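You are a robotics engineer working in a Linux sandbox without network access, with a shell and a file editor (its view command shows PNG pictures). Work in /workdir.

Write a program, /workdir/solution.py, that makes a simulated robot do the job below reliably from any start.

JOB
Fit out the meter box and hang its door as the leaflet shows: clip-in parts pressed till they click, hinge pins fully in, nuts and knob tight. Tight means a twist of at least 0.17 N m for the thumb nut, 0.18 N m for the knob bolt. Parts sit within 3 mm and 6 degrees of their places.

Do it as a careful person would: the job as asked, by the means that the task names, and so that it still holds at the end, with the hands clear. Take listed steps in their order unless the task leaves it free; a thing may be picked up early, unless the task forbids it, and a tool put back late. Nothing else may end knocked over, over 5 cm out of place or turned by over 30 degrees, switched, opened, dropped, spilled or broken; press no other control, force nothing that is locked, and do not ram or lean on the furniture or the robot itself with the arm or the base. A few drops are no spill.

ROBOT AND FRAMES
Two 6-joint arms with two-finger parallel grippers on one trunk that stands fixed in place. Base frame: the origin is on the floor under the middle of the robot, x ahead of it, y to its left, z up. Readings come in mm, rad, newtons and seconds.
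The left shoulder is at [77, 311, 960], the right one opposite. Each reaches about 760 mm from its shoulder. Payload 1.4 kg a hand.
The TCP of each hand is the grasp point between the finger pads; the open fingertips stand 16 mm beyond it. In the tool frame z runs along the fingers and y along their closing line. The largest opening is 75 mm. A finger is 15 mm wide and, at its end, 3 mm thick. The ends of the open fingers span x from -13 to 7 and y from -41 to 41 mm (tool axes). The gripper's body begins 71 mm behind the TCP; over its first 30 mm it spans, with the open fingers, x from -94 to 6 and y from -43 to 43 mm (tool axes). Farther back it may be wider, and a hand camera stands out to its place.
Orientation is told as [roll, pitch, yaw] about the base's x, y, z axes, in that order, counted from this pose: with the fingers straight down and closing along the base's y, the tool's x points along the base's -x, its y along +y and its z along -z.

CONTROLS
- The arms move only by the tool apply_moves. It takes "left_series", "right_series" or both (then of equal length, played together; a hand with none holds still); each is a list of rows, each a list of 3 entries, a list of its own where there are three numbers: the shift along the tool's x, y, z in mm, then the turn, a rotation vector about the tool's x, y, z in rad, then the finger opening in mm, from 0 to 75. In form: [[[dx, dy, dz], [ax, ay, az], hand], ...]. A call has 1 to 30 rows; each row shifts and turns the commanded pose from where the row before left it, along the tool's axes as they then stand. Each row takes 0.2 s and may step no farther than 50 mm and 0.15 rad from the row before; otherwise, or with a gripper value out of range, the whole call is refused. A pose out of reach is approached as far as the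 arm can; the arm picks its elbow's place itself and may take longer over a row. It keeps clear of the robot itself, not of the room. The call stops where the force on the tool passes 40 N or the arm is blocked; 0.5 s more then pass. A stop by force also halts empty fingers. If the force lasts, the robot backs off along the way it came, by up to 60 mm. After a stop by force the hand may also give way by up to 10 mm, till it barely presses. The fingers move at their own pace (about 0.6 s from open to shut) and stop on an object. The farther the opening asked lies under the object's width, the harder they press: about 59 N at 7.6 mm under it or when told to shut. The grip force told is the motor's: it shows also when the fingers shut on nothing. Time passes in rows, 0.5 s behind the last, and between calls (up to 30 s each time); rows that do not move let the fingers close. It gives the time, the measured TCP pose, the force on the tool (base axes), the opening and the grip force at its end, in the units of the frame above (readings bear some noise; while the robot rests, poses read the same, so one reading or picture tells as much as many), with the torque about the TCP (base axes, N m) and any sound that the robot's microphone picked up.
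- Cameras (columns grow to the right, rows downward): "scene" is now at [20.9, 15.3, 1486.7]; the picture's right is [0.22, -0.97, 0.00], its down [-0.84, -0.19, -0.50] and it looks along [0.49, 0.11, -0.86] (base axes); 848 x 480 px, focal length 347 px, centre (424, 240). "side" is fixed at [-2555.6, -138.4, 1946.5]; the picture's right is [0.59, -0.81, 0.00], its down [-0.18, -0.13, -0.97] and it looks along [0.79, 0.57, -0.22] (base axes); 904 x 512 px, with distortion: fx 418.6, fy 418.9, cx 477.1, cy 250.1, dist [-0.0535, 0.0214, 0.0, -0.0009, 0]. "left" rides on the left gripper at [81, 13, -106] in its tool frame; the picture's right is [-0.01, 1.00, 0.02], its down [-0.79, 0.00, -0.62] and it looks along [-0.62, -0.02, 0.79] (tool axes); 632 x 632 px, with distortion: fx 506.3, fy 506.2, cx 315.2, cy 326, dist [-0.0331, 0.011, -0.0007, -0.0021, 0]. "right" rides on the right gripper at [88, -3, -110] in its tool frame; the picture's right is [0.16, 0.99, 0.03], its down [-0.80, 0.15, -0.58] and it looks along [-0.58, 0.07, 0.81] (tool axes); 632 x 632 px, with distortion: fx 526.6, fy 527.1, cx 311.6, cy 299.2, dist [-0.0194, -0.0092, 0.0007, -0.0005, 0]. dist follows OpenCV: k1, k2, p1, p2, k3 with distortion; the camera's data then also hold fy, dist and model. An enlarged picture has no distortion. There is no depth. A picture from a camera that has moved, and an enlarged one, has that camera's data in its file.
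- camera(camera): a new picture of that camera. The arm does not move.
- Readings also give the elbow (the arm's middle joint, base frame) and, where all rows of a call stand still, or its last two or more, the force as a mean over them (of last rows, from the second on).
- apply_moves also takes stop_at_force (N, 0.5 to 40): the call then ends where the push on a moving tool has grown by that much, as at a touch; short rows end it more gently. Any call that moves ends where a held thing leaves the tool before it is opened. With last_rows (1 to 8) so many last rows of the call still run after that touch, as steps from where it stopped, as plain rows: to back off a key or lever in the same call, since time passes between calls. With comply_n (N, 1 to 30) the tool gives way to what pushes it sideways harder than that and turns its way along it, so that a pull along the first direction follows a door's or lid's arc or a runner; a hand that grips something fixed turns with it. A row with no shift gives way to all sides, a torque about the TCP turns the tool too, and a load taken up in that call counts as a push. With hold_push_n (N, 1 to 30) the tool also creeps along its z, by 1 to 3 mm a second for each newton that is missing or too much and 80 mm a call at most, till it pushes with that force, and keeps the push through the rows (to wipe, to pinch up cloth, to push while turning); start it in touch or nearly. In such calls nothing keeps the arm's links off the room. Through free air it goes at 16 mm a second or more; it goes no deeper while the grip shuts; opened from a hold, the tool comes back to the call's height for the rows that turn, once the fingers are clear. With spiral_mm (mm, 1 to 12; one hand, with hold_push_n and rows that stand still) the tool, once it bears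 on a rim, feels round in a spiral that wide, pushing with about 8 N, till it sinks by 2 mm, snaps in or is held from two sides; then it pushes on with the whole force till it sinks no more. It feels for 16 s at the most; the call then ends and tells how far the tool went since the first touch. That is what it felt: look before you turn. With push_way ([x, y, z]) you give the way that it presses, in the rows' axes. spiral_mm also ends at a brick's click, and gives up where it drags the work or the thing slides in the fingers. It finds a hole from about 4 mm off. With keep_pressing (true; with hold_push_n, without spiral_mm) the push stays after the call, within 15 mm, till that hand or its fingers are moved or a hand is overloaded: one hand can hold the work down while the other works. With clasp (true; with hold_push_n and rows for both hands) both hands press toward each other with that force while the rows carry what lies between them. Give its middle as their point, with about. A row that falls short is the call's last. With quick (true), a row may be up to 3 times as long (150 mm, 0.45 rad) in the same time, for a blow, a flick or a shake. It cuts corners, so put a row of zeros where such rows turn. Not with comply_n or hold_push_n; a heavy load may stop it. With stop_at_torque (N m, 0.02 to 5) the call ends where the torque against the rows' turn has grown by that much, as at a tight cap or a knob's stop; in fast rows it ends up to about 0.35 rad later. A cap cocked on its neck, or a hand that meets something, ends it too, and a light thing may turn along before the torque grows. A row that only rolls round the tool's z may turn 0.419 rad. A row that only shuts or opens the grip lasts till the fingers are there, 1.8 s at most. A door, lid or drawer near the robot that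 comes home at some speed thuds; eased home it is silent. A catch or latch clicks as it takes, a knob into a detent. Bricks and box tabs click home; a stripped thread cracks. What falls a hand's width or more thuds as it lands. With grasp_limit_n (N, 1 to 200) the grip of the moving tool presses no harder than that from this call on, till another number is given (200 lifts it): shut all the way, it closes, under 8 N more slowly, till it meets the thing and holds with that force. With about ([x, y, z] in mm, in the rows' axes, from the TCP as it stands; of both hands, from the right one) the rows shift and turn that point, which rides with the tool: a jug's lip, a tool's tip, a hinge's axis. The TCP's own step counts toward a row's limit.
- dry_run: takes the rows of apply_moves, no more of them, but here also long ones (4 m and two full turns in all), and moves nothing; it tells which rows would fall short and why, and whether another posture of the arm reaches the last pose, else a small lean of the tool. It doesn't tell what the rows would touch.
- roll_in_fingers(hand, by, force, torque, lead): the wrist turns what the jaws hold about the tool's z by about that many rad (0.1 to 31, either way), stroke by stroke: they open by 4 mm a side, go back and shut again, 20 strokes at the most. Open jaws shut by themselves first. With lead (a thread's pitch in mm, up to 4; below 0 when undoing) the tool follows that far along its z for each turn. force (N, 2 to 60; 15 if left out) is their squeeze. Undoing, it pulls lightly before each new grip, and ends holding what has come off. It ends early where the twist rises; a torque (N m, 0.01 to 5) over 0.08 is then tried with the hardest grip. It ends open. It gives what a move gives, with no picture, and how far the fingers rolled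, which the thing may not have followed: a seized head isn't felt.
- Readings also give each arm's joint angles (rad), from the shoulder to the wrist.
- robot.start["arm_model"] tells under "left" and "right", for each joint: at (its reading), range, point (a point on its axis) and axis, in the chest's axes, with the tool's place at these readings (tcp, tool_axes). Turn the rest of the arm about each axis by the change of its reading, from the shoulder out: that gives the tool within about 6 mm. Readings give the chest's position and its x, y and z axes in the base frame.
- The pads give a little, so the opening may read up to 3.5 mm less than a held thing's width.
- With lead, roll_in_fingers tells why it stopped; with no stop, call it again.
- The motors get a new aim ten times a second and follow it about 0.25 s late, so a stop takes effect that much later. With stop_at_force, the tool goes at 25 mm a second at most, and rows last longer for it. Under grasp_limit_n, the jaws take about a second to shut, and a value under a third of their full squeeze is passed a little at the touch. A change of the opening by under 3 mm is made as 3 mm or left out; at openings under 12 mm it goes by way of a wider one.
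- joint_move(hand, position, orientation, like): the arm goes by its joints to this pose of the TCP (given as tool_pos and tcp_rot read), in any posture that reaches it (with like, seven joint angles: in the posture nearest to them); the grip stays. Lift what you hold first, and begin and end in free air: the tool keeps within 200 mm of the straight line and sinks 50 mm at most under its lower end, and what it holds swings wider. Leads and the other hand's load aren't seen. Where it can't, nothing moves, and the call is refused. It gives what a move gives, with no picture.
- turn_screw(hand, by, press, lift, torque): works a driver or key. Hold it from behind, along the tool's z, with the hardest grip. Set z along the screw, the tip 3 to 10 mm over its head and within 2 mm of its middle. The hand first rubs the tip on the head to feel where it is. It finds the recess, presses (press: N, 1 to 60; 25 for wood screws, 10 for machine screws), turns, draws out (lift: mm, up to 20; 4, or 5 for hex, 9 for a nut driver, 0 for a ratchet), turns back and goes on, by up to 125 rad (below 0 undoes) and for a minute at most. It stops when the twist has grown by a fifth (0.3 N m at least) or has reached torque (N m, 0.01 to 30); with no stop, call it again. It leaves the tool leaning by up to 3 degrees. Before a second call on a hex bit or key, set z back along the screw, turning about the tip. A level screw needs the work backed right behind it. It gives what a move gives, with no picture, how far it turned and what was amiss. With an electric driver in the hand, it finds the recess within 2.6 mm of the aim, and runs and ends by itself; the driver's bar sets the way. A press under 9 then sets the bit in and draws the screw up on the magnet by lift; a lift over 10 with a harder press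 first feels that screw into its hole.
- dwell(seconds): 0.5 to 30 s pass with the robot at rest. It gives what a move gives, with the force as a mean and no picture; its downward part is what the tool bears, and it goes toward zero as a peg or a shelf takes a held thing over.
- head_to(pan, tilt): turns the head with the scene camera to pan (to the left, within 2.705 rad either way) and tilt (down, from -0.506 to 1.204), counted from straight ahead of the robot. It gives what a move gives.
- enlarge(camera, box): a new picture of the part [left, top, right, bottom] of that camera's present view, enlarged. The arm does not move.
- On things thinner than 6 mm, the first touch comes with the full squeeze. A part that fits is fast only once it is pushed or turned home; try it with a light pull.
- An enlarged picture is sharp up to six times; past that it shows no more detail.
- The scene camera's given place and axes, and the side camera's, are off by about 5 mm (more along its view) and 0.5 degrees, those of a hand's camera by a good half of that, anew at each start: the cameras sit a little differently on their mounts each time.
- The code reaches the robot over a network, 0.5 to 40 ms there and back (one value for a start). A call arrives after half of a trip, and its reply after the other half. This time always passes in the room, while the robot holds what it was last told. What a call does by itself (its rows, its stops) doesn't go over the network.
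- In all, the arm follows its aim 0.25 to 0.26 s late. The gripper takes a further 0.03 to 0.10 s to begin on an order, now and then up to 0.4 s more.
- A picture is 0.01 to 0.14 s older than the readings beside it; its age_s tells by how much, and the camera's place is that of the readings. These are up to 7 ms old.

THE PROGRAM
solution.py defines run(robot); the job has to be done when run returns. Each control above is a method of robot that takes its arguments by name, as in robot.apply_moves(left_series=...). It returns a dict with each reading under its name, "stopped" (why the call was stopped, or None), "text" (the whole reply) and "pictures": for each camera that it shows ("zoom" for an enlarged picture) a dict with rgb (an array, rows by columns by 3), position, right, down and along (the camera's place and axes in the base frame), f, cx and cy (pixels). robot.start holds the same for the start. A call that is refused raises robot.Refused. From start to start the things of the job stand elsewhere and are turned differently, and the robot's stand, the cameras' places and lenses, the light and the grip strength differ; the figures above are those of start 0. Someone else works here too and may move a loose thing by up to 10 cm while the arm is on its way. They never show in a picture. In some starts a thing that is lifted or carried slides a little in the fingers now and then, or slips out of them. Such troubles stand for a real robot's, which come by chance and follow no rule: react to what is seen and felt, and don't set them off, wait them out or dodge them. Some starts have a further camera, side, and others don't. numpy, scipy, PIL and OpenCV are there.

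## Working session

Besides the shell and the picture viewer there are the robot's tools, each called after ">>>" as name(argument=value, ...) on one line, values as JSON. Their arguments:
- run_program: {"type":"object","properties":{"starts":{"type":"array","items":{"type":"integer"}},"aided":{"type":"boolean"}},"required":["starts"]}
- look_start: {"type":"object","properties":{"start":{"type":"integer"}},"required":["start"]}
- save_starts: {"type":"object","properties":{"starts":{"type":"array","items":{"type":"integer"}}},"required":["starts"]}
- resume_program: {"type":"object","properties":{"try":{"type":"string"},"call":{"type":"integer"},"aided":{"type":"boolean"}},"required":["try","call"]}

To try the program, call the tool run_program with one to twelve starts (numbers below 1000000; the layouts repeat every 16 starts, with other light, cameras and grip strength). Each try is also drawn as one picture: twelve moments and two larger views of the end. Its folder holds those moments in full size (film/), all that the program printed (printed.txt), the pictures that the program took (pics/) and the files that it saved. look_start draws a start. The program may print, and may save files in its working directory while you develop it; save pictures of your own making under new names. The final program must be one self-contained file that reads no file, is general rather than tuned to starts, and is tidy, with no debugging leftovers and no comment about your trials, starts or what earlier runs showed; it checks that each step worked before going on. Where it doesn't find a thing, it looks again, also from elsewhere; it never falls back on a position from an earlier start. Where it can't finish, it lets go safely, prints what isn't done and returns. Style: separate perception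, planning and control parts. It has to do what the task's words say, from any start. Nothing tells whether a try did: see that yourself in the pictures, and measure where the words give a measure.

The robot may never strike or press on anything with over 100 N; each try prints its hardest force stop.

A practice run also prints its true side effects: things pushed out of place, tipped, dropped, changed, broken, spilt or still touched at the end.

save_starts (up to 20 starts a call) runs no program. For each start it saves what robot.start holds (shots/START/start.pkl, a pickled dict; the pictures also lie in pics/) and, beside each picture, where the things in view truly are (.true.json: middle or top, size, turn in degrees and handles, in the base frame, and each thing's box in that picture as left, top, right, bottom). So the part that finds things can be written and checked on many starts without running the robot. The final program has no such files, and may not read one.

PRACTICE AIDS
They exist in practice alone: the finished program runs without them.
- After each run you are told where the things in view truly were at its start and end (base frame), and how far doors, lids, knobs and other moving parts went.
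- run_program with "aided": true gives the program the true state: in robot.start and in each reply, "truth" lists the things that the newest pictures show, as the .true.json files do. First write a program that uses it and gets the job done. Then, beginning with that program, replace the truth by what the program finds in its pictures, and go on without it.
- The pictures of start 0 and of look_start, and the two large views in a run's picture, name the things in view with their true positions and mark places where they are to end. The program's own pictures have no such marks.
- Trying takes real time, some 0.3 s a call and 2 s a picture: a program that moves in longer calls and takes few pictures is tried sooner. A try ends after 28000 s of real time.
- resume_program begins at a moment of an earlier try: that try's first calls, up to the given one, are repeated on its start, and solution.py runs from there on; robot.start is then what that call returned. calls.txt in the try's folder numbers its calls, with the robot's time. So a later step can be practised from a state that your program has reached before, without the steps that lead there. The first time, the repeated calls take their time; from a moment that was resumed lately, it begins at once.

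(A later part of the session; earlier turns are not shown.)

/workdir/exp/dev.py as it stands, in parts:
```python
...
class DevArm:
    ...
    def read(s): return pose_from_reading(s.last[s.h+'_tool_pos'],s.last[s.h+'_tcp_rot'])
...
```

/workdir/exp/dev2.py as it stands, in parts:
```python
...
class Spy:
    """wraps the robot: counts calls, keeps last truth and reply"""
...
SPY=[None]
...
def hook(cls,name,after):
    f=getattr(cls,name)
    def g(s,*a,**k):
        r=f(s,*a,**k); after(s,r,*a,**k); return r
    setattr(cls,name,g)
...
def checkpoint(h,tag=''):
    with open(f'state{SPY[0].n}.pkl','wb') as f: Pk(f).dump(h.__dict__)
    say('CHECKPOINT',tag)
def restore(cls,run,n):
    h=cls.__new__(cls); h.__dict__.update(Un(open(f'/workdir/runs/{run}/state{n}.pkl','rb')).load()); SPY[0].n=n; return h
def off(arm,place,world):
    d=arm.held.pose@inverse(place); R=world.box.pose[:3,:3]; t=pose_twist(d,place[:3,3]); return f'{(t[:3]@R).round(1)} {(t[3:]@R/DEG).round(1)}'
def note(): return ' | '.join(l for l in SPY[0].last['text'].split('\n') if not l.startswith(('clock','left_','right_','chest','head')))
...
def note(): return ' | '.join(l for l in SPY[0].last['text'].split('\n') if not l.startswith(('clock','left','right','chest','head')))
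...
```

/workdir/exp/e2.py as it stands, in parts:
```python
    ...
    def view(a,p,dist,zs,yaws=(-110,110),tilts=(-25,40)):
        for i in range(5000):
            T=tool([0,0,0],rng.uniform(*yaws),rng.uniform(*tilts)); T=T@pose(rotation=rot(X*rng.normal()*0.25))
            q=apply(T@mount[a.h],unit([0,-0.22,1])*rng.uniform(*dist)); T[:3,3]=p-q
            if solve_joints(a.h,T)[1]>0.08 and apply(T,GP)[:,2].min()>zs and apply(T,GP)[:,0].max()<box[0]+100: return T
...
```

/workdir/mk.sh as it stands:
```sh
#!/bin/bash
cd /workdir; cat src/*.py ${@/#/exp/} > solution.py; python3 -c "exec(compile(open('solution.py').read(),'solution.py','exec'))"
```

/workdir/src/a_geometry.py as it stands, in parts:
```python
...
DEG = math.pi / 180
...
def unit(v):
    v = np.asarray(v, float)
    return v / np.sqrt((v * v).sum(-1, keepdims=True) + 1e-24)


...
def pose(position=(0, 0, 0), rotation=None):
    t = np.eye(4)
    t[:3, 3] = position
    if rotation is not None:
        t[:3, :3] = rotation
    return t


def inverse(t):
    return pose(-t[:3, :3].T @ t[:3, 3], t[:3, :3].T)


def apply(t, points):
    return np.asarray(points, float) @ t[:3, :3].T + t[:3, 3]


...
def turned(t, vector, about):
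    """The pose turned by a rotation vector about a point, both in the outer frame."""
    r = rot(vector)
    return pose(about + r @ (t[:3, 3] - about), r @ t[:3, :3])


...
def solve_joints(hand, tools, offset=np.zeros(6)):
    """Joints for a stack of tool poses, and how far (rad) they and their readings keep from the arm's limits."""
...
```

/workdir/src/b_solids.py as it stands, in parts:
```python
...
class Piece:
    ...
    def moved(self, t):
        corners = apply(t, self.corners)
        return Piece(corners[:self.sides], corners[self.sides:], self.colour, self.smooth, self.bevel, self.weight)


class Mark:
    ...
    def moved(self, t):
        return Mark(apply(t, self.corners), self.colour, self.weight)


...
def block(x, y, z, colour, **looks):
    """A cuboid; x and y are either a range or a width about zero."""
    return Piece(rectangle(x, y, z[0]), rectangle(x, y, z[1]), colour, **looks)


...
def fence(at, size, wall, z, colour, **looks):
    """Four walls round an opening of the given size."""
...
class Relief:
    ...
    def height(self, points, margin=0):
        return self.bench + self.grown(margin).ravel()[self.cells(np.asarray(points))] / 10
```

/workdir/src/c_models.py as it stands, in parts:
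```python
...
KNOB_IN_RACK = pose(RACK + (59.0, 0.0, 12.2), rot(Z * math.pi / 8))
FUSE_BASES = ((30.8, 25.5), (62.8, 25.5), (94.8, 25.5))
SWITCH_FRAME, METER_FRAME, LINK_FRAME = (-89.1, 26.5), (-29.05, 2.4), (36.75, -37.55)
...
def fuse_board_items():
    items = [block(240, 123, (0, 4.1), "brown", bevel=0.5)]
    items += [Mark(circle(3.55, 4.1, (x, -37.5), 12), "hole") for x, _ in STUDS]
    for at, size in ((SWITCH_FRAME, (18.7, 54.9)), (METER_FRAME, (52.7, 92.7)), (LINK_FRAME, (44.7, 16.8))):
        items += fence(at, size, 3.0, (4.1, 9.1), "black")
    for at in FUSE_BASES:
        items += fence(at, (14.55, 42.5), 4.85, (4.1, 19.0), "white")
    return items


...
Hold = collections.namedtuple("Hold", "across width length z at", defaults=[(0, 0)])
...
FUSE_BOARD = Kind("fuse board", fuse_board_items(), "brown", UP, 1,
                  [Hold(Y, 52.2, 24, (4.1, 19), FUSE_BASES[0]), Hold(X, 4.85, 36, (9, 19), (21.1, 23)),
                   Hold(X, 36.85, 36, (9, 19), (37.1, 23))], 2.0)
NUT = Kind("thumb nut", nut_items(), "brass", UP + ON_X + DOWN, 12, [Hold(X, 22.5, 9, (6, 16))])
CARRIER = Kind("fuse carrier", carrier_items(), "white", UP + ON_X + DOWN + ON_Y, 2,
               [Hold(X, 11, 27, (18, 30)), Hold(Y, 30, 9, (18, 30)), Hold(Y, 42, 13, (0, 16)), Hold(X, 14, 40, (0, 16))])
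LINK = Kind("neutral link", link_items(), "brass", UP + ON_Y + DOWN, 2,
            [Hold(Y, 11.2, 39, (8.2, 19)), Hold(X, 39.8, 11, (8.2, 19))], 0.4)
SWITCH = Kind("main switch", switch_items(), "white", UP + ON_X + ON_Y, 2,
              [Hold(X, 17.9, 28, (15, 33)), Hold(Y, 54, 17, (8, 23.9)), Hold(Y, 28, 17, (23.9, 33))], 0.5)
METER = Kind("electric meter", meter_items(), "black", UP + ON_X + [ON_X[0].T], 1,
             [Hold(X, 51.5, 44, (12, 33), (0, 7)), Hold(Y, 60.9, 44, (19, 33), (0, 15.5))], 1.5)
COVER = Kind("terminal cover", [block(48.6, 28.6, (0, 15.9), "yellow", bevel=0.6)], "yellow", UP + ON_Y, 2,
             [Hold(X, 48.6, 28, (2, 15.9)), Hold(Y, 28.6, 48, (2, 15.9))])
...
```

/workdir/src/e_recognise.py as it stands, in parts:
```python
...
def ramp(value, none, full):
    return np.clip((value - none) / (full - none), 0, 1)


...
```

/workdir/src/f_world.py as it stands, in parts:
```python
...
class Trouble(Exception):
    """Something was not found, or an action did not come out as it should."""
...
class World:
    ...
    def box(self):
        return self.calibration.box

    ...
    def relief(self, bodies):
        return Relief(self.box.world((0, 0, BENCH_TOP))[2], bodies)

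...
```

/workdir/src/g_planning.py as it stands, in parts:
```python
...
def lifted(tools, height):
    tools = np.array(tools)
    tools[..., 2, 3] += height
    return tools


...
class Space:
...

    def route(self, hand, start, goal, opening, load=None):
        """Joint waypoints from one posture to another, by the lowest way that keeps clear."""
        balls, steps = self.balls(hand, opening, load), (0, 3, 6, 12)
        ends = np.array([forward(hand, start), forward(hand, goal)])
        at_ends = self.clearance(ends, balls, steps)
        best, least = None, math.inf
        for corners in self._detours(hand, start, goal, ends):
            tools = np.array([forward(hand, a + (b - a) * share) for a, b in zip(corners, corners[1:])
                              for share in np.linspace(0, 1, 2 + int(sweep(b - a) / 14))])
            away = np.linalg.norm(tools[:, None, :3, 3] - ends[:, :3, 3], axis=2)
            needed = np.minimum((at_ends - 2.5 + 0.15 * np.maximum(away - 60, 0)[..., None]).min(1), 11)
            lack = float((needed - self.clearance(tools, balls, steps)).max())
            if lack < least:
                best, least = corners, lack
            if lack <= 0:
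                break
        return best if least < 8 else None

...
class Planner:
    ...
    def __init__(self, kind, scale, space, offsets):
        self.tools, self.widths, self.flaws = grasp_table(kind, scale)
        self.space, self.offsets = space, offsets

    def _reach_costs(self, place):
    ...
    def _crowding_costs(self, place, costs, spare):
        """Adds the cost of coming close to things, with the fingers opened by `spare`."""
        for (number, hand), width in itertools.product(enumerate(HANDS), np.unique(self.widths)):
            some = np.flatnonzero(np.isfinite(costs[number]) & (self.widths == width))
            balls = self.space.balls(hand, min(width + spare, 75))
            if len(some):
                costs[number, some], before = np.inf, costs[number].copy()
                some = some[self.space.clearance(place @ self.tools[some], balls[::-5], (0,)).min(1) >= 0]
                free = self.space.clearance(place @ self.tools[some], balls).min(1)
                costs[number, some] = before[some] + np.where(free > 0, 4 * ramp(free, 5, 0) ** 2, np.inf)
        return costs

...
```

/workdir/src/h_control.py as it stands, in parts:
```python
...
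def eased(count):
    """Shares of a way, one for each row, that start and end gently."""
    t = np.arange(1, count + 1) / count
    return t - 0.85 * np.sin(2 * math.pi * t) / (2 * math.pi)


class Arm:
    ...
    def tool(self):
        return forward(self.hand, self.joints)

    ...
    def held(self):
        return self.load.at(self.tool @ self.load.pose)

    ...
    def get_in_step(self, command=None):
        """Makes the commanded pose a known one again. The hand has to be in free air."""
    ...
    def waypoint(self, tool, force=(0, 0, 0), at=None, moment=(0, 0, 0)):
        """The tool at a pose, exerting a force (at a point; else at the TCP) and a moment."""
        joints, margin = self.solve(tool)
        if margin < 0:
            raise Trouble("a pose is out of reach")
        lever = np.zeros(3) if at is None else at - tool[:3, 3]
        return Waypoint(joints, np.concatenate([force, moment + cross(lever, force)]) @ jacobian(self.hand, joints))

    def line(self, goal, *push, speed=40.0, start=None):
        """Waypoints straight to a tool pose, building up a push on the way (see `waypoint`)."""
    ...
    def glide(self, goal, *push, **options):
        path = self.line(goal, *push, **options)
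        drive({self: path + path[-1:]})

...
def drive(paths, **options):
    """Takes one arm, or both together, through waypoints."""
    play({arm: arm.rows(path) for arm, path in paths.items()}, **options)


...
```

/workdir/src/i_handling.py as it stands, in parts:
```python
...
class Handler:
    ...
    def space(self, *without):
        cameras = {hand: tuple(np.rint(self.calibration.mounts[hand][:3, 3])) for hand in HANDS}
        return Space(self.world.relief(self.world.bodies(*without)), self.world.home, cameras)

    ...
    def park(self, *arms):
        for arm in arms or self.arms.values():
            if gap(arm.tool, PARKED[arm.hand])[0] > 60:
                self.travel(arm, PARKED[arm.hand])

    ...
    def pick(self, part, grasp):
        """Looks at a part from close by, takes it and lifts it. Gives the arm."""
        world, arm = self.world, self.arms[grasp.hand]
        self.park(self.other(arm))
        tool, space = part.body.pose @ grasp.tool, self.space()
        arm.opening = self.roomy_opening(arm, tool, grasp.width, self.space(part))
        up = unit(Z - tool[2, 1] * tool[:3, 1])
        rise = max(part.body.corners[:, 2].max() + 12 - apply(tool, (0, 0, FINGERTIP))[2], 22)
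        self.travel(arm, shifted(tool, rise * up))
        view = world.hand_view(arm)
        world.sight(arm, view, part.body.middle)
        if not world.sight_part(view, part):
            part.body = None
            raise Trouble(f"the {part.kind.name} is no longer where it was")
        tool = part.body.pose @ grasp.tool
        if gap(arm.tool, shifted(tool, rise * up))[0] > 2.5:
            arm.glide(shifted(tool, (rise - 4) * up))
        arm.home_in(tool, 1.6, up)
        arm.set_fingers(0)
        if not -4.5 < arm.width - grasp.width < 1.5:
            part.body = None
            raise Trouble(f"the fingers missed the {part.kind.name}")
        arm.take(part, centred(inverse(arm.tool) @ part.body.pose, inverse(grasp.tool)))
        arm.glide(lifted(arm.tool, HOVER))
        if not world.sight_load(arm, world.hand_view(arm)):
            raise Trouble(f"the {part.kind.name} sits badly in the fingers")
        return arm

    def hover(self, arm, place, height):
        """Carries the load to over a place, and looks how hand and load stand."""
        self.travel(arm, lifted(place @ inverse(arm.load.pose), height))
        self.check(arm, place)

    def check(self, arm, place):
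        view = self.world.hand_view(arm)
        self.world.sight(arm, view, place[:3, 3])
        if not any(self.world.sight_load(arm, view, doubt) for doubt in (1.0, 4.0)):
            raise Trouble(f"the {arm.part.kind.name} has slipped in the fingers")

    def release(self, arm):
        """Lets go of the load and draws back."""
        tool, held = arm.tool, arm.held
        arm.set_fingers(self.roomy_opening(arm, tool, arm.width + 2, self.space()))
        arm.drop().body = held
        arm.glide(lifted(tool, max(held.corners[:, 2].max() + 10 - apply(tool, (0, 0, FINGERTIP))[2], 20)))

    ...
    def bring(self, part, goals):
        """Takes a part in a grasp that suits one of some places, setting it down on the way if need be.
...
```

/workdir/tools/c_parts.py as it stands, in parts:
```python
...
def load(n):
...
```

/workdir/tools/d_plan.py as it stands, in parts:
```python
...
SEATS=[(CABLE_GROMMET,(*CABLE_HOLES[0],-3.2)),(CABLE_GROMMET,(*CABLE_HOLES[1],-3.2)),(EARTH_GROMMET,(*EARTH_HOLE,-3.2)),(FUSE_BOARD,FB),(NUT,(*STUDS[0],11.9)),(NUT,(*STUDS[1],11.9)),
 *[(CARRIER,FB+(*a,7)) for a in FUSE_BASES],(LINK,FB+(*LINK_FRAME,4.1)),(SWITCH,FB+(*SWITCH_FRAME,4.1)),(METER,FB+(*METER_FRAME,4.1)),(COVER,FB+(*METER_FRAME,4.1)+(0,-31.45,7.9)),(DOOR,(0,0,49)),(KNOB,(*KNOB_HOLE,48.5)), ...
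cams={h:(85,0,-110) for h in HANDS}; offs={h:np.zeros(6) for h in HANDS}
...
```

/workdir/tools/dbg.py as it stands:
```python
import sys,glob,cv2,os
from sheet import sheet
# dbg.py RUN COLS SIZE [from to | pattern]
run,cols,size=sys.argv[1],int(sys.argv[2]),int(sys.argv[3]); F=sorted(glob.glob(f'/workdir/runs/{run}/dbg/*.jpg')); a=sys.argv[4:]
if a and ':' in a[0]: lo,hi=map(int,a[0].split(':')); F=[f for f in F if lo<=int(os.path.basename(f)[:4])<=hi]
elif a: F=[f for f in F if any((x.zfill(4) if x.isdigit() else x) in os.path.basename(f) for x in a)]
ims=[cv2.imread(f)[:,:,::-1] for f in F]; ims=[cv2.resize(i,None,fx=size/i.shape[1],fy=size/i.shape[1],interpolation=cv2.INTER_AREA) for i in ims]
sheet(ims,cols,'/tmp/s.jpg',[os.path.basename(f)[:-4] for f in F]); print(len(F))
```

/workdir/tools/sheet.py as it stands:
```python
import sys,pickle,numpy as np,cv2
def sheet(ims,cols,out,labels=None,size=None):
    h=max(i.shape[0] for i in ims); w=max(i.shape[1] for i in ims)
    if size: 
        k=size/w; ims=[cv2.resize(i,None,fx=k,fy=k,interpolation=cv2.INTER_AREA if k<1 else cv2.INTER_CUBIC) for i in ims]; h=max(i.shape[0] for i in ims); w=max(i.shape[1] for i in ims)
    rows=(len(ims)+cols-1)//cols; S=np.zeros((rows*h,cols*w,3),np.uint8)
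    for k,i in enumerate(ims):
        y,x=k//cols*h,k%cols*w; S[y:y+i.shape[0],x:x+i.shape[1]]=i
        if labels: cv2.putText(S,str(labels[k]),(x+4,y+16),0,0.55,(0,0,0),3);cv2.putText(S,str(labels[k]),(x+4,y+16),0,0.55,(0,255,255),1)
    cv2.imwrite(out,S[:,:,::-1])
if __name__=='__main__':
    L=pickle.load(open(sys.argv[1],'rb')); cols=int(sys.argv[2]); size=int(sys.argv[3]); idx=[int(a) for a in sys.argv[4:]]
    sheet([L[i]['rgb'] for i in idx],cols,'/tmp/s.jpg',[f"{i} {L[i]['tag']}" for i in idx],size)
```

>>> resume_program(try="022_start0", call=387, aided=true)

```text
start 0: the program ran to its end; ended at 843 s after 86 calls; force stops 0; side effects: the hand isn't clear of meter board; picture: runs/023_start0/film.png
truly, at the start (base frame, mm): fuse board middle [674.0, -261.0, 766.0], turned -65.0 degrees; case door middle [596.0, 370.0, 777.0], turned 91.0 degrees; hinge pin middle [406.0, 432.0, 778.0], turned 88.0 degrees; hinge pin middle [451.0, 433.0, 778.0], turned 88.0 degrees; cable grommet middle [404.0, 174.0, 765.0], turned 21.0 degrees; cable grommet middle [435.0, 106.0, 765.0], turned -2.0 degrees; earth grommet middle [362.0, 326.0, 751.0], turned 11.0 degrees; thumb nut middle [435.0, -105.0, 765.0], turned -48.0 degrees; thumb nut middle [365.0, -47.0, 750.0], turned -156.0 degrees; fuse carrier middle [415.0, 53.0, 764.0], turned 134.0 degrees; fuse carrier middle [418.0, -298.0, 764.0], turned 118.0 degrees; fuse carrier middle [450.0, -220.0, 764.0], turned 36.0 degrees; neutral link middle [390.0, -278.0, 766.0], turned 59.0 degrees; main switch middle [485.0, -316.0, 766.0], turned -151.0 degrees; electric meter middle [533.0, -130.0, 773.0], turned 119.0 degrees; terminal cover middle [519.0, -252.0, 765.0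], turned -75.0 degrees
truly, at the end (base frame, mm): fuse board middle [550.0, 73.0, 785.0], turned -90.0 degrees; case door middle [559.0, 370.0, 777.0], turned 90.0 degrees; cable grommet middle [462.0, 156.0, 773.0], turned 110.0 degrees; cable grommet middle [461.0, -11.0, 773.0], turned 174.0 degrees; earth grommet middle [462.0, 112.0, 774.0], turned 55.0 degrees; thumb nut middle [393.0, -104.0, 765.0], turned -49.0 degrees; thumb nut middle [516.0, 159.0, 787.0], turned 79.0 degrees; fuse carrier middle [375.0, 54.0, 764.0], turned 133.0 degrees; fuse carrier middle [375.0, -298.0, 764.0], turned 118.0 degrees; fuse carrier middle [408.0, -219.0, 764.0], turned 36.0 degrees; neutral link middle [347.0, -277.0, 766.0], turned 59.0 degrees; main switch middle [442.0, -316.0, 766.0], turned -152.0 degrees; electric meter middle [492.0, -130.0, 773.0], turned 119.0 degrees; terminal cover middle [477.0, -252.0, 765.0], turned -75.0 degrees; sight window middle [405.0, 286.0, 763.0], turned -134.0 degrees; meter case middle [532.0, 72.0, 800.0], turned -90.0 degrees
12 0 0.0 [-0.2  1.   0.4 -0.4 -0.4  0.2] -0.02 12.8 20.5 131.0 
12 4 -3.9 [-0.3  1.1  0.2 -0.3  0.3  0.5] 0.04 10.7 20.2 131.0 
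12 8 -7.9 [-0.3  0.9 -0.3  0.1  0.1  0.4] 0.02 9.4 20.0 131.0 
12 14 -13.0 [-0.3 -0.8 -0.1  0.7  0.4  1.3] 0.17 8.5 20.0 131.0 
12 22 -20.7 [-0.5 -0.7 -0.3  0.7  0.2  1.5] 0.14 12.0 20.5 131.0 
18 0 -0.0 [ 0.2  0.8 -0.  -0.4 -0.4 -0.3] -0.05 14.1 20.5 131.0 
18 4 -3.6 [-0.2  0.9 -0.7  0.5  0.3  0.8] 0.03 16.2 20.2 131.0 
18 8 -8.0 [-0.2  1.  -0.4  0.3  0.2  0.5] -0.01 14.2 19.8 131.0 
18 14 -12.8 [-0.3 -0.6 -0.3  0.9  0.4  1.6] 0.19 16.8 19.8 130.0 
18 22 -20.5 [-0.3 -0.6 -0.4  1.1  0.4  1.9] 0.18 18.7 20.0 128.0 
25 0 -0.0 [ 0.2  1.   0.4 -0.3 -0.4 -0.2] -0.03 21.0 20.5 128.0 
25 4 -3.2 [-0.3  1.1  0.3 -0.2  0.3  1.2] 0.14 19.9 20.5 128.0 
25 8 -7.4 [-0.3  1.1 -0.6  0.4  0.1  0.9] 0.02 22.3 20.0 128.0 
25 14 -13.5 [-0.2  0.8  0.9 -0.1  0.4  0.9] 0.08 22.6 19.5 128.0 
25 22 -20.6 [-0.3 -0.9  0.1  0.6  0.4  1.7] 0.22 22.2 19.5 122.0 
35 0 0.0 [ 0.2  0.9  0.4 -0.5 -0.4  0.1] 0.03 32.5 20.8 122.0 
35 4 -2.3 [-0.3 -1.   0.2 -0.1  0.6  2. ] 0.26 32.6 20.8 120.0 
35 8 -5.7 [-0.3 -1.  -0.6  0.6  0.6  2.6] 0.24 31.9 20.8 117.0 
35 14 -12.8 [-0.3 -1.   0.3  0.5  0.5  1.6] 0.2 31.1 20.5 114.0 
35 22 -21.7 [-0.2 -1.1  0.5  0.6  0.5  0.8] 0.09 33.1 20.0 113.0 
47 0 0.0 [ 0.3  0.9 -0.2 -0.4 -0.3 -0.3] 0.04 46.8 20.5 113.0 
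47 4 -1.2 [-0.4  0.7  0.1 -0.7  0.5  3. ] 0.33 46.6 20.5 113.0 
47 8 -5.9 [-0.4 -0.6 -0.5  0.4  0.4  2.3] 0.24 46.3 20.5 109.0 
47 14 -11.8 [-0.3 -1.1  0.5  0.5  0.5  2.5] 0.3 47.3 20.5 104.0 
47 22 -19.7 [-0.3 -1.2  0.7  0.4  0.5  2.6] 0.34 48.1 20.5 97.0 
200 0 0.0 [ 0.2  1.1  0.4 -0.3  0.1 -0.2] 0.01 59.0 19.2 97.0 
200 4 -1.9 [-0.4  0.8 -0.2  0.2  0.5  2.4] 0.3 59.4 19.0 96.0 
200 8 -5.5 [-0.4 -1.2  0.7  0.4  0.6  2.7] 0.35 58.9 19.2 93.0 
200 14 -11.4 [-0.4 -1.2  0.6  0.5  0.6  2.8] 0.44 59.3 19.2 87.0 
200 22 -19.3 [-0.4 -1.2  0.7  0.5  0.6  2.9] 0.39 59.1 19.2 80.0 
200 0 0.0 [ 0.2  1.   0.2 -0.4  0.3 -0.1] -0.05 59.2 20.5 79.0 
200 4 -2.6 [-0.4  1.   0.4 -0.5  0.3  1.6] 0.18 59.0 20.5 79.0 
200 8 -5.9 [-0.3 -0.7 -0.3  0.4  0.6  2.4] 0.29 59.4 20.2 79.0 
200 14 -13.5 [-0.3  0.9  0.7  0.3  0.5  0.9] 0.07 59.0 19.5 79.0 
200 22 -19.7 [-0.4 -1.2  0.6  0.3  0.6  2.6] 0.4 59.5 19.0 79.0
```

```bash
cd /workdir && head -12 runs/023_start0/printed.txt
```

```text
12 0 0.0 [-0.2  1.   0.4 -0.4 -0.4  0.2] -0.02 12.8 20.5 131.0 
12 4 -3.9 [-0.3  1.1  0.2 -0.3  0.3  0.5] 0.04 10.7 20.2 131.0 
12 8 -7.9 [-0.3  0.9 -0.3  0.1  0.1  0.4] 0.02 9.4 20.0 131.0 
12 14 -13.0 [-0.3 -0.8 -0.1  0.7  0.4  1.3] 0.17 8.5 20.0 131.0 
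12 22 -20.7 [-0.5 -0.7 -0.3  0.7  0.2  1.5] 0.14 12.0 20.5 131.0 
18 0 -0.0 [ 0.2  0.8 -0.  -0.4 -0.4 -0.3] -0.05 14.1 20.5 131.0 
18 4 -3.6 [-0.2  0.9 -0.7  0.5  0.3  0.8] 0.03 16.2 20.2 131.0 
18 8 -8.0 [-0.2  1.  -0.4  0.3  0.2  0.5] -0.01 14.2 19.8 131.0 
18 14 -12.8 [-0.3 -0.6 -0.3  0.9  0.4  1.6] 0.19 16.8 19.8 130.0 
18 22 -20.5 [-0.3 -0.6 -0.4  1.1  0.4  1.9] 0.18 18.7 20.0 128.0 
25 0 -0.0 [ 0.2  1.   0.4 -0.3 -0.4 -0.2] -0.03 21.0 20.5 128.0 
25 4 -3.2 [-0.3  1.1  0.3 -0.2  0.3  1.2] 0.14 19.9 20.5 128.0 
```

```bash
cd /workdir
python3 - <<'E'
import re
p='/workdir/src/c_models.py'; s=open(p).read()
s=s.replace('''        items += fence(at, (14.55, 42.5), 4.85, (4.1, 19.0), "white")
''','''        items += fence(at, (14.55, 42.5), 4.85, (BASE_FLOOR, 19.0), "white")
        items.append(block(24.25, 52.2, (4.1, BASE_FLOOR), "white").moved(pose((*at, 0))))
''')
s=s.replace("FUSE_BASES = ((30.8, 25.5), (62.8, 25.5), (94.8, 25.5))","FUSE_BASES, BASE_FLOOR = ((30.8, 25.5), (62.8, 25.5), (94.8, 25.5)), 10.7")
s=s.replace("Hold(X, 4.85, 36, (9, 19), (21.1, 23))","Hold(X, 4.85, 36, (11, 19), (21.1, 23))").replace("Hold(X, 36.85, 36, (9, 19), (37.1, 23))","Hold(X, 36.85, 36, (11, 19), (37.1, 23))")
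open(p,'w').write(s)
E
cat > exp/e9.py <<'E'
def tr(name): return [(t['centre'],t['yaw'],t['tilt']) for t in SPY[0].truth if t['name']==name]
FB=np.array([0,27.5,7.8])
S=[*[(CARRIER,FB+(*a,BASE_FLOOR),8.3) for a in FUSE_BASES],(LINK,FB+(*LINK_FRAME,4.1),5),(SWITCH,FB+(*SWITCH_FRAME,4.1),5),(METER,FB+(*METER_FRAME,4.1),5),(COVER,FB+(*METER_FRAME,4.1)+(0,-31.45,7.9),10.3)]
def run(robot):
    robot=SPY[0]=Spy(robot); h=restore(Handler,'017_start0',260); w=h.world
    s0=say; globals()['say']=lambda *a:None
    for kind,at,entry in S:
        p=next(p for p in w.parts if p.kind is kind and not p.fitted)
        arm,place=h.bring(p,w.box.place(pose(at))@kind.alike); h.hover(arm,place,entry+20); h.place=place; checkpoint(h); c=place[:3,3]
        s0(kind.name,arm.hand,'lean',round(math.acos(-arm.tool[2,2])/DEG),arm.width)
        for k in range(6):
            T=place@inverse(arm.load.pose); arm.glide(lifted(T,entry+8)); h.check(arm,place); a=off(arm,place,w); T=place@inverse(arm.load.pose)
            path=arm.line(lifted(T,entry),speed=12); path+=arm.line(lifted(T,entry/2),-3*Z,c,start=path[-1]); drive({arm:path+path[-1:]}); n=note(); h.check(arm,place); print(' ',off(arm,place,w),n)
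            if arm.held.pose[2,3]<c[2]+entry-1.5: break
        for F in (8,14,20,27,34):
            if 'heard' in n: break
            arm.glide(T,-F*Z,c); n=note(); h.check(arm,place); print(' ',F,off(arm,place,w),n)
        arm.glide(T); h.release(arm); p.body=p.body.at(place); p.fitted=True
    h.park(); checkpoint(h); s0('end')
E
./mk.sh dev2.py e9.py
```

```text
(no output)
```

>>> resume_program(try="017_start0", call=260, aided=true)

```text
start 0: the program crashed; ended at 596 s after 93 calls; force stops 0; side effects: meter fuse1 is still touched; picture: runs/024_start0/film.png
truly, at the start (base frame, mm): fuse board middle [674.0, -261.0, 766.0], turned -65.0 degrees; case door middle [596.0, 370.0, 777.0], turned 91.0 degrees; hinge pin middle [406.0, 432.0, 778.0], turned 88.0 degrees; hinge pin middle [451.0, 433.0, 778.0], turned 88.0 degrees; cable grommet middle [404.0, 174.0, 765.0], turned 21.0 degrees; cable grommet middle [435.0, 106.0, 765.0], turned -2.0 degrees; earth grommet middle [362.0, 326.0, 751.0], turned 11.0 degrees; thumb nut middle [435.0, -105.0, 765.0], turned -48.0 degrees; thumb nut middle [365.0, -47.0, 750.0], turned -156.0 degrees; fuse carrier middle [415.0, 53.0, 764.0], turned 134.0 degrees; fuse carrier middle [418.0, -298.0, 764.0], turned 118.0 degrees; fuse carrier middle [450.0, -220.0, 764.0], turned 36.0 degrees; neutral link middle [390.0, -278.0, 766.0], turned 59.0 degrees; main switch middle [485.0, -316.0, 766.0], turned -151.0 degrees; electric meter middle [533.0, -130.0, 773.0], turned 119.0 degrees; terminal cover middle [519.0, -252.0, 765.0], turned -75.0 degrees
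truly, at the end (base frame, mm): fuse board middle [549.0, 72.0, 785.0], turned -90.0 degrees; case door middle [559.0, 370.0, 777.0], turned 90.0 degrees; hinge pin middle [369.0, 433.0, 778.0], turned 178.0 degrees; hinge pin middle [414.0, 433.0, 778.0], turned 178.0 degrees; cable grommet middle [461.0, 155.0, 773.0], turned 111.0 degrees; earth grommet middle [461.0, 111.0, 774.0], turned 55.0 degrees; thumb nut middle [393.0, -104.0, 765.0], turned -49.0 degrees; thumb nut middle [381.0, 222.0, 765.0], turned -159.0 degrees; fuse carrier middle [574.0, 12.0, 799.0], turned -90.0 degrees; fuse carrier middle [386.0, 3.0, 772.0], turned 152.0 degrees; fuse carrier middle [574.0, 43.0, 799.0], turned -90.0 degrees; neutral link middle [347.0, -277.0, 766.0], turned 59.0 degrees; electric meter middle [492.0, -130.0, 773.0], turned 119.0 degrees; terminal cover middle [477.0, -252.0, 765.0], turned -75.0 degrees; sight window middle [405.0, 286.0, 763.0], turned -134.0 degrees; knob bolt middle [392.0, 377.0, 784.0], turned -90.0 degrees
[288 488s] fuse carrier right lean 60 27.5
  [1.3 0.7 9.1] [-0.1  0.1  0. ] 
  [-0.   1.3  5.9] [0.3 0.2 0.2] 
  8 [1.6 2.1 2.4] [ 0.1 -0.  -0.1] 
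  14 [1.9 1.2 1.2] [ 0.4 -0.3 -0.2] 
  20 [  1.5  -4.4 -12. ] [-1.4 -0.7 -0. ] heard: snap
[317 529s] fuse carrier right lean 60 27.5
  [-0.2 -1.2  5.9] [-0.5  0.2  0.3] 
  8 [-0.1 -1.2  3.4] [-0.2  0.1  0.3] 
  14 [-0.  -1.2 -1.7] [-0.3  0.1  0.4] heard: snap
Traceback (most recent call last):
  File "solution.py", line 2059, in run
    arm,place=h.bring(p,w.box.place(pose(at))@kind.alike); h.hover(arm,place,entry+20); h.place=place; checkpoint(h); c=place[:3,3]
              ~~~~~~~^^^^^^^^^^^^^^^^^^^^^^^^^^^^^^^^^^^^
  File "solution.py", line 1941, in bring
    arm = self.pick(part, transfer.grasp)
  File "solution.py", line 1895, in pick
    raise Trouble(f"the fingers missed the {part.kind.name}")
<run_path>.Trouble: the fingers missed the fuse carrier
```

```bash
cd /workdir/tools && ls ../runs/024_start0/dbg | tr '\n' ' '; python3 dbg.py 024_start0 6 320 0:400
```

```text
0263_part_fuse_carrier.jpg 0270_load_fuse_carrier.jpg 0273_load_fuse_carrier.jpg 0279_part_fuse_carrier.jpg 0285_load_fuse_carrier.jpg 0288_load_fuse_carrier.jpg 0290_load_fuse_carrier.jpg 0292_load_fuse_carrier.jpg 0294_load_fuse_carrier.jpg 0296_load_fuse_carrier.jpg 0298_load_fuse_carrier.jpg 0300_load_fuse_carrier.jpg 0302_load_fuse_carrier.jpg 0308_part_fuse_carrier.jpg 0314_load_fuse_carrier.jpg 0317_load_fuse_carrier.jpg 0319_load_fuse_carrier.jpg 0321_load_fuse_carrier.jpg 0323_load_fuse_carrier.jpg 0325_load_fuse_carrier.jpg 0331_part_fuse_carrier.jpg 0337_load_fuse_carrier.jpg 0340_load_fuse_carrier.jpg 0346_part_fuse_carrier.jpg 24
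```

View /tmp/s.jpg

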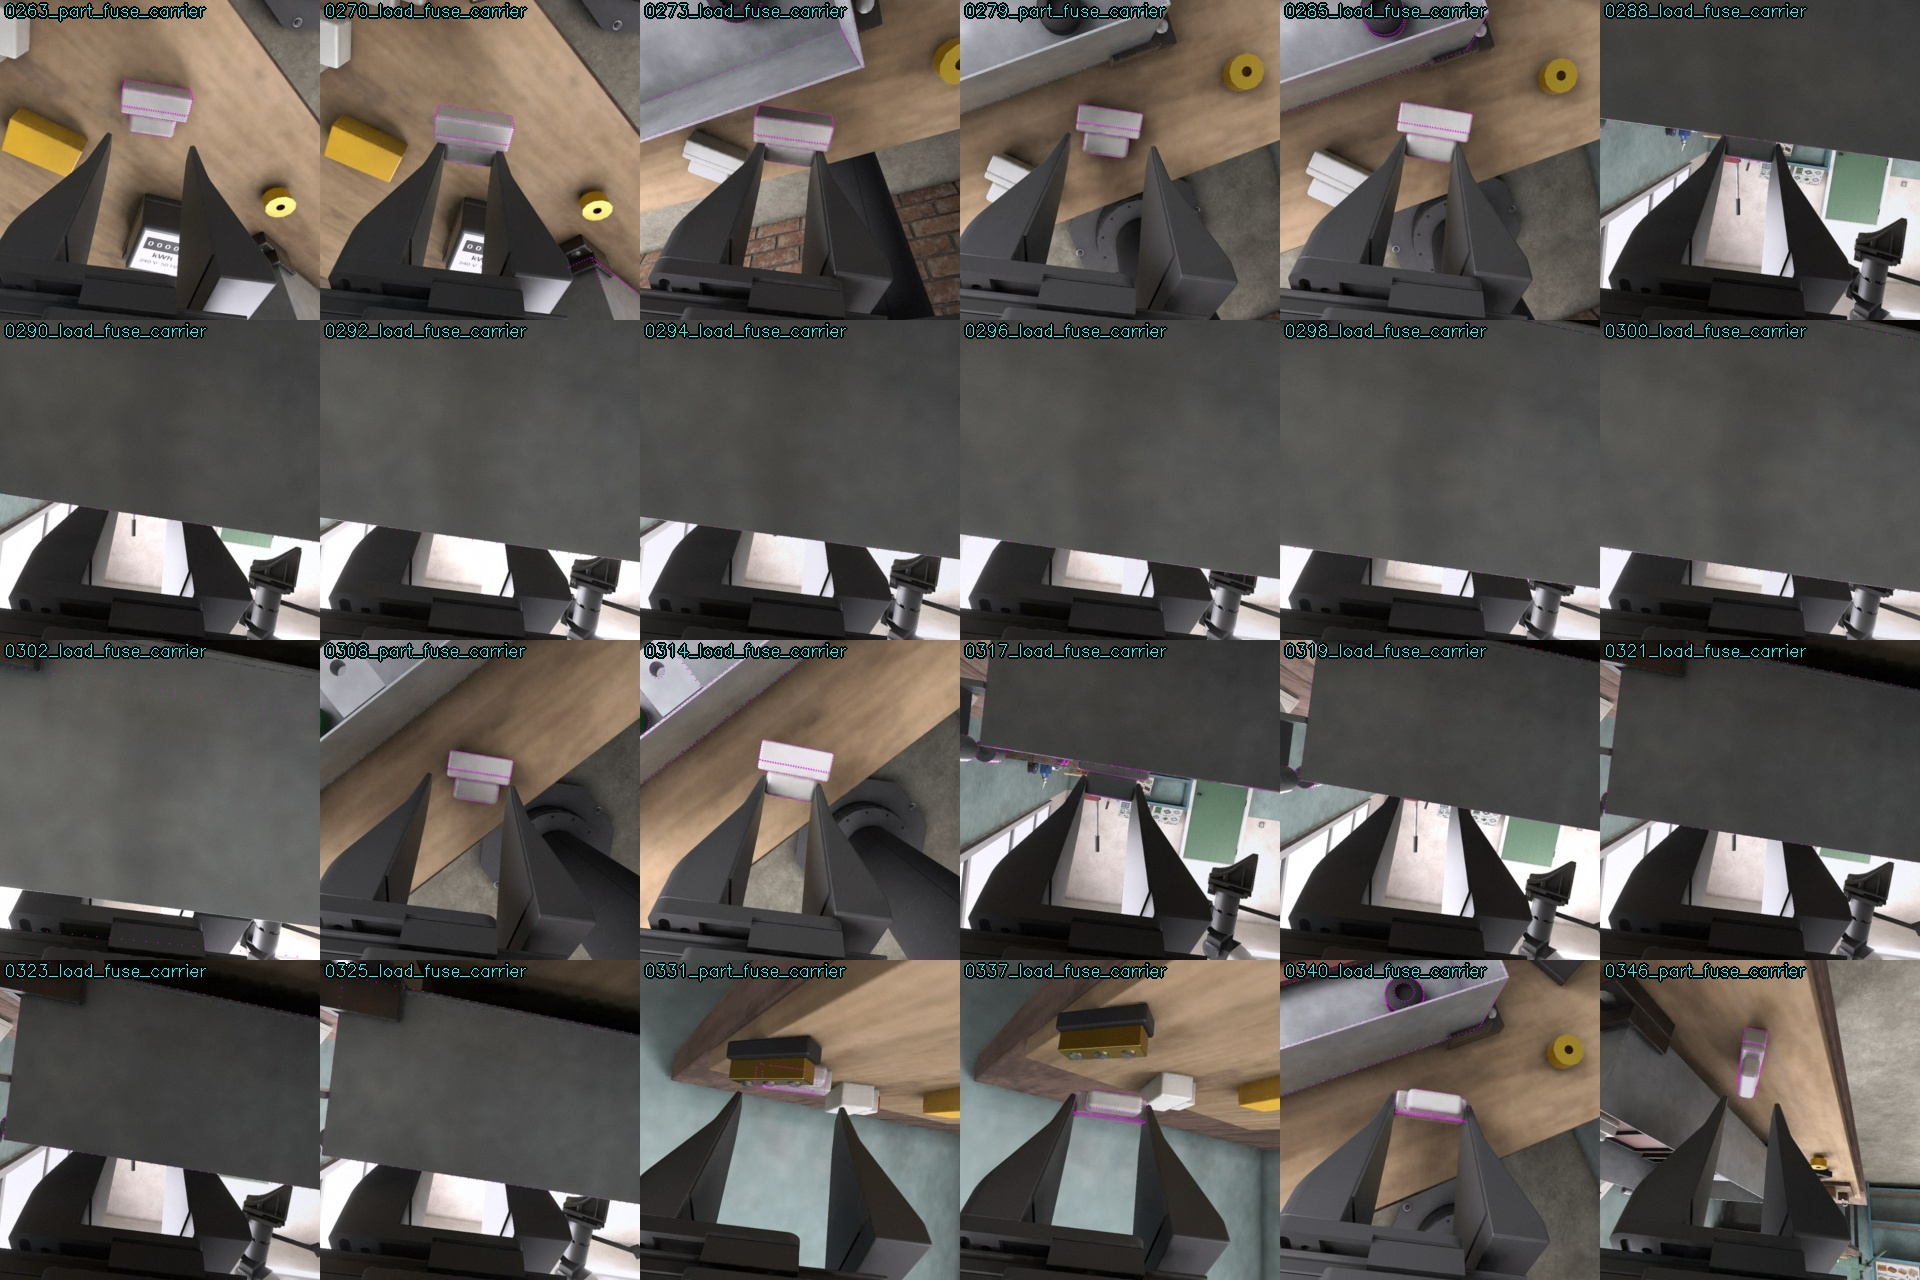

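```bash
cd /workdir && python3 - <<'E'
p='/workdir/src/g_planning.py'; s=open(p).read()
s=s.replace('''    def route(self, hand''','''    def blindness(self, hand, tools, target):
        """For each tool pose, from 0 to 1, how badly the hand's camera sees a point."""
        eyes = tools[:, :3, :3] @ self.cameras[hand] + tools[:, :3, 3]
        rays = target + np.linspace(0.08, 0.9, 50)[:, None, None] * (eyes - target)
        hidden = ramp((self.relief.height(rays, 1) - rays[..., 2]).max(0), -2, 4)
        return np.maximum(hidden, ramp(unit(eyes - target)[:, 2], 0.45, 0.1))

    def route(self, hand''')
s=s.replace('''        self.space, self.offsets = space, offsets
''','''        self.space, self.offsets, self.middle = space, offsets, kind.shape.middle * scale
''')
s=s.replace('''"""Adds the cost of coming close to things, with the fingers opened by `spare`."""''','''"""Adds the costs of coming close to things, with the fingers opened by `spare`, and of a poor view."""''')
s=s.replace('''                costs[number, some] = before[some] + np.where(free > 0, 4 * ramp(free, 5, 0) ** 2, np.inf)
''','''                blind = self.space.blindness(hand, lifted(place @ self.tools[some], 15), apply(place, self.middle) + 5 * Z)
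                costs[number, some] = before[some] + np.where(free > 0, 4 * ramp(free, 5, 0) ** 2, np.inf) + 4 * blind
''')
open(p,'w').write(s)
p='/workdir/src/i_handling.py'; s=open(p).read()
s=s.replace('''raise Trouble(f"the fingers missed the {part.kind.name}")''','''raise Trouble(f"the fingers shut to {arm.width} mm on the {grasp.width:.1f} mm of the {part.kind.name}")''')
open(p,'w').write(s)
E
./mk.sh dev2.py e9.py; cd tools; export OMP_NUM_THREADS=1; sed -i 's/FB+(\*a,7)/FB+(*a,BASE_FLOOR)/' d_plan.py; python3 d_plan.py 520 0 1 2 14
```

```text
 0 y  73 gr:L0>0 gr:L7>8 gr:L0>0 bo:R38>38L30>30 nu:L23>23 nu:L23>23 ca:R0>0R30>60 ca:R30>60 ca:R49>38R30>30 li:R30>30 sw:R7>8L45>45L23>23 me:R0>0L30>30 co:R37>38 do:L23>23 bo:L0>0 wi:L23>23 8s
 1 y -74 gr:R8>8 gr:R0>0 gr:L30>30 bo:R23>23 nu:R22>23 nu:R23>23 ca:R0>0R38>52 ca:R30>60 ca:R0>0L45>45R15>15 li:R8>8 sw:R38>38 me:R30>30 co:R30>30 do:L30>30R15>15 bo:L23>23 wi:R37>38 8s
 2 y 102 gr:L36>8 gr:R54>38L0>0 gr:L0>0 bo:R30>30L23>23 nu:L30>30 nu:L21>23 ca:R0>0R45>45L23>23 ca:R30>60 ca:R38>38 li:R30>30 sw:R45>45L23>23 me:L30>30 co:R0>0L30>30 do:L15>15 bo:L0>0 wi:L15>15 9s
14 y -26 gr:L0>0 gr:L0>0R0>0 gr:L30>30 bo:R30>30 nu:L30>30 nu:R30>30 ca:R7>8R30>60 ca:R7>8R30>60 ca:R30>60R30>30 li:R23>23 sw:R37>52L30>30 me:R8>8R38>38 co:R30>30 do:L31>30 bo:L15>15 wi:L37>38 8s
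```

>>> resume_program(try="017_start0", call=260, aided=true)

```text
start 0: the program crashed; ended at 600 s after 92 calls; force stops 0; side effects: meter fuse1 is still touched; picture: runs/025_start0/film.png
truly, at the start (base frame, mm): fuse board middle [674.0, -261.0, 766.0], turned -65.0 degrees; case door middle [596.0, 370.0, 777.0], turned 91.0 degrees; hinge pin middle [406.0, 432.0, 778.0], turned 88.0 degrees; hinge pin middle [451.0, 433.0, 778.0], turned 88.0 degrees; cable grommet middle [404.0, 174.0, 765.0], turned 21.0 degrees; cable grommet middle [435.0, 106.0, 765.0], turned -2.0 degrees; earth grommet middle [362.0, 326.0, 751.0], turned 11.0 degrees; thumb nut middle [435.0, -105.0, 765.0], turned -48.0 degrees; thumb nut middle [365.0, -47.0, 750.0], turned -156.0 degrees; fuse carrier middle [415.0, 53.0, 764.0], turned 134.0 degrees; fuse carrier middle [418.0, -298.0, 764.0], turned 118.0 degrees; fuse carrier middle [450.0, -220.0, 764.0], turned 36.0 degrees; neutral link middle [390.0, -278.0, 766.0], turned 59.0 degrees; main switch middle [485.0, -316.0, 766.0], turned -151.0 degrees; electric meter middle [533.0, -130.0, 773.0], turned 119.0 degrees; terminal cover middle [519.0, -252.0, 765.0], turned -75.0 degrees
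truly, at the end (base frame, mm): fuse board middle [551.0, 72.0, 785.0], turned -90.0 degrees; case door middle [559.0, 370.0, 777.0], turned 90.0 degrees; hinge pin middle [369.0, 433.0, 778.0], turned 178.0 degrees; hinge pin middle [414.0, 433.0, 778.0], turned 178.0 degrees; cable grommet middle [461.0, 155.0, 773.0], turned 111.0 degrees; earth grommet middle [461.0, 112.0, 774.0], turned 55.0 degrees; thumb nut middle [393.0, -104.0, 765.0], turned -49.0 degrees; thumb nut middle [381.0, 222.0, 765.0], turned -159.0 degrees; fuse carrier middle [389.0, 9.0, 772.0], turned 141.0 degrees; fuse carrier middle [575.0, 43.0, 799.0], turned -90.0 degrees; neutral link middle [347.0, -277.0, 766.0], turned 59.0 degrees; electric meter middle [492.0, -130.0, 773.0], turned 119.0 degrees; terminal cover middle [477.0, -252.0, 765.0], turned -75.0 degrees; sight window middle [405.0, 286.0, 763.0], turned -134.0 degrees; knob bolt middle [392.0, 377.0, 784.0], turned -90.0 degrees; meter parts board middle [506.0, 72.0, 762.0], turned -90.0 degrees
[288 488s] fuse carrier right lean 60 27.5
  [-1.   1.3  6.4] [0.4 0.3 0.3] 
  8 [0.2 1.9 2.3] [ 0.2  0.1 -0.3] 
  14 [0.3 1.6 1.7] [0.5 0.1 0.3] 
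  20 [ 0.3  1.5 -2.1] [ 0.5 -0.5  0. ] heard: snap
[313 526s] fuse carrier right lean 60 27.5
  [0.3 0.3 5.6] [-0.4  0.1 -0. ] 
  8 [0.3 0.5 3. ] [0.3 0.  0.2] 
  14 [-0.   0.4 -1.5] [-0.1 -0.3  0.2] heard: snap
Traceback (most recent call last):
  File "solution.py", line 2067, in run
    arm,place=h.bring(p,w.box.place(pose(at))@kind.alike); h.hover(arm,place,entry+20); h.place=place; checkpoint(h); c=place[:3,3]
              ~~~~~~~^^^^^^^^^^^^^^^^^^^^^^^^^^^^^^^^^^^^
  File "solution.py", line 1949, in bring
    arm = self.pick(part, transfer.grasp)
  File "solution.py", line 1903, in pick
    raise Trouble(f"the fingers shut to {arm.width} mm on the {grasp.width:.1f} mm of the {part.kind.name}")
<run_path>.Trouble: the fingers shut to 12.2 mm on the 10.4 mm of the fuse carrier
```

```bash
cd /workdir && sed -i 's/if not -4.5 < arm.width - grasp.width < 1.5:/if not -4.5 < arm.width - grasp.width < 3:/' src/i_handling.py && sed -i 's/ + 4 \* blind/ + 6 * blind/' src/g_planning.py && cat >> exp/dev2.py <<'E'
hook(Handler,'pick',lambda s,r,part,grasp:print(f'[{SPY[0].n}] pick',part.kind.name,grasp.hand,f'{grasp.width:.1f} reads {r.width} lean {math.acos(-r.tool[2,2])/DEG:.0f}'))
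E
./mk.sh dev2.py e9.py
```

```text
(no output)
```

>>> resume_program(try="017_start0", call=260, aided=true)

```text
start 0: the program crashed; ended at 736 s after 169 calls; force stops 0; side effects: the hand isn't clear of meter switch; picture: runs/026_start0/film.png
truly, at the start (base frame, mm): fuse board middle [674.0, -261.0, 766.0], turned -65.0 degrees; case door middle [596.0, 370.0, 777.0], turned 91.0 degrees; hinge pin middle [406.0, 432.0, 778.0], turned 88.0 degrees; hinge pin middle [451.0, 433.0, 778.0], turned 88.0 degrees; cable grommet middle [404.0, 174.0, 765.0], turned 21.0 degrees; cable grommet middle [435.0, 106.0, 765.0], turned -2.0 degrees; earth grommet middle [362.0, 326.0, 751.0], turned 11.0 degrees; thumb nut middle [435.0, -105.0, 765.0], turned -48.0 degrees; thumb nut middle [365.0, -47.0, 750.0], turned -156.0 degrees; fuse carrier middle [415.0, 53.0, 764.0], turned 134.0 degrees; fuse carrier middle [418.0, -298.0, 764.0], turned 118.0 degrees; fuse carrier middle [450.0, -220.0, 764.0], turned 36.0 degrees; neutral link middle [390.0, -278.0, 766.0], turned 59.0 degrees; main switch middle [485.0, -316.0, 766.0], turned -151.0 degrees; electric meter middle [533.0, -130.0, 773.0], turned 119.0 degrees; terminal cover middle [519.0, -252.0, 765.0], turned -75.0 degrees
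truly, at the end (base frame, mm): fuse board middle [549.0, 71.0, 785.0], turned -90.0 degrees; case door middle [559.0, 370.0, 777.0], turned 90.0 degrees; hinge pin middle [369.0, 433.0, 778.0], turned 178.0 degrees; hinge pin middle [414.0, 433.0, 778.0], turned 178.0 degrees; cable grommet middle [461.0, -11.0, 773.0], turned 174.0 degrees; earth grommet middle [461.0, 111.0, 774.0], turned 55.0 degrees; thumb nut middle [393.0, -104.0, 765.0], turned -49.0 degrees; thumb nut middle [381.0, 222.0, 765.0], turned -159.0 degrees; fuse carrier middle [573.0, 11.0, 799.0], turned -90.0 degrees; fuse carrier middle [573.0, -19.0, 799.0], turned 90.0 degrees; fuse carrier middle [574.0, 42.0, 799.0], turned -89.0 degrees; neutral link middle [514.0, 36.0, 789.0], turned 89.0 degrees; main switch middle [384.0, 147.0, 775.0], turned -134.0 degrees; electric meter middle [492.0, -130.0, 773.0], turned 119.0 degrees; terminal cover middle [477.0, -252.0, 765.0], turned -75.0 degrees; sight window middle [405.0, 286.0, 763.0], turned -134.0 degrees
[270] pick fuse carrier right 28.4 reads 27.5 lean 1
[285] pick fuse carrier right 28.4 reads 27.5 lean 29
[288 488s] fuse carrier right lean 60 27.2
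  [0.3 2.8 9.7] [0.4 0.4 0.1] 
  [-2.4  0.7  6.9] [0.5 0.4 0.3] 
  [-1.2  1.2  6.4] [0.1 0.1 0.1] 
  8 [0.  2.  3.4] [ 0.2  0.  -0.1] 
  14 [ 0.3  1.2 -1.7] [0.4 0.1 0. ] heard: snap
[315] pick fuse carrier right 28.4 reads 27.5 lean 29
[318 530s] fuse carrier right lean 59 27.5
  [ 1.4 -0.8  5.3] [-0.7 -0.3 -0.1] 
  8 [ 1.3 -0.6  3.3] [-0.4 -0.2 -0.2] 
  14 [ 1.1 -0.7 -1.7] [0.  0.  0.5] heard: snap
[337] pick fuse carrier right 39.7 reads 39.0 lean 46
[353] pick fuse carrier right 10.4 reads 12.2 lean 29
[355 598s] fuse carrier right lean 32 12.2
  [ 0.8 -3.1  5.5] [-0.8 -0.6  0.3] 
  8 [ 0.8 -3.3  4.2] [-1.1 -1.1  0.4] 
  14 [ 0.8 -3.5 -0.3] [-1.1 -0.6  0.4] heard: snap
[373] pick neutral link right 37.6 reads 40.2 lean 32
[375 627s] neutral link right lean 28 40.2
  [0.7 0.4 1. ] [-0.9  0.1  0.1] 
  8 [0.5 0.8 0.6] [-0.5 -0.1 -0. ] 
  14 [ 0.4  1.  -0.7] [ 1.2  0.1 -0.1] heard: snap
[398] pick main switch right 51.1 reads 50.0 lean 7
[420] pick main switch left 51.1 reads 50.0 lean 45
Traceback (most recent call last):
  File "solution.py", line 2068, in run
    arm,place=h.bring(p,w.box.place(pose(at))@kind.alike); h.hover(arm,place,entry+20); h.place=place; checkpoint(h); c=place[:3,3]
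              ~~~~~~~^^^^^^^^^^^^^^^^^^^^^^^^^^^^^^^^^^^^
  File "solution.py", line 1949, in bring
    arm = self.pick(part, transfer.grasp)
  File "solution.py", line 2027, in g
    r=f(s,*a,**k); after(s,r,*a,**k); return r
  File "solution.py", line 1895, in pick
    raise Trouble(f"the {part.kind.name} is no longer where it was")
<run_path>.Trouble: the main switch is no longer where it was
```

```bash
cd /workdir/tools && python3 dbg.py 026_start0 5 390 345:440
```

```text
21
```

View /tmp/s.jpg

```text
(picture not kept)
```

```bash
cd /workdir
cat > exp/e10.py <<'E'
def run(robot):
    robot=SPY[0]=Spy(robot); h=restore(Handler,'017_start0',275); w=h.world; arm=h.arms['left']; c=h.place[:3,3]; place=turned(h.place,120*DEG*Z,c)
    T=lifted(place@inverse(arm.load.pose),30); arm.glide(T)
    def lag(): return ((solve_joints(arm.hand,arm.command)[0]-arm.posture.reading)/DEG)
    def arc(a,b): 
        p=[arm.waypoint(turned(T,(a+(b-a)*s)*DEG*Z,c)) for s in eased(13)]; drive({arm:p+p[-1:]})
    for k in range(16):
        arc(0,-90); a=lag(); e=(arm.tool-turned(T,-90*DEG*Z,c))[:3,3]; n=note(); arc(-90,0)
        if k%3==0: print(k,a,lag(),e,(arm.tool-T)[:3,3],n)
    arm.get_in_step(); arc(0,-90); a=lag(); arc(-90,0); print(a,lag())
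E
./mk.sh dev2.py e10.py
```

```text
(no output)
```

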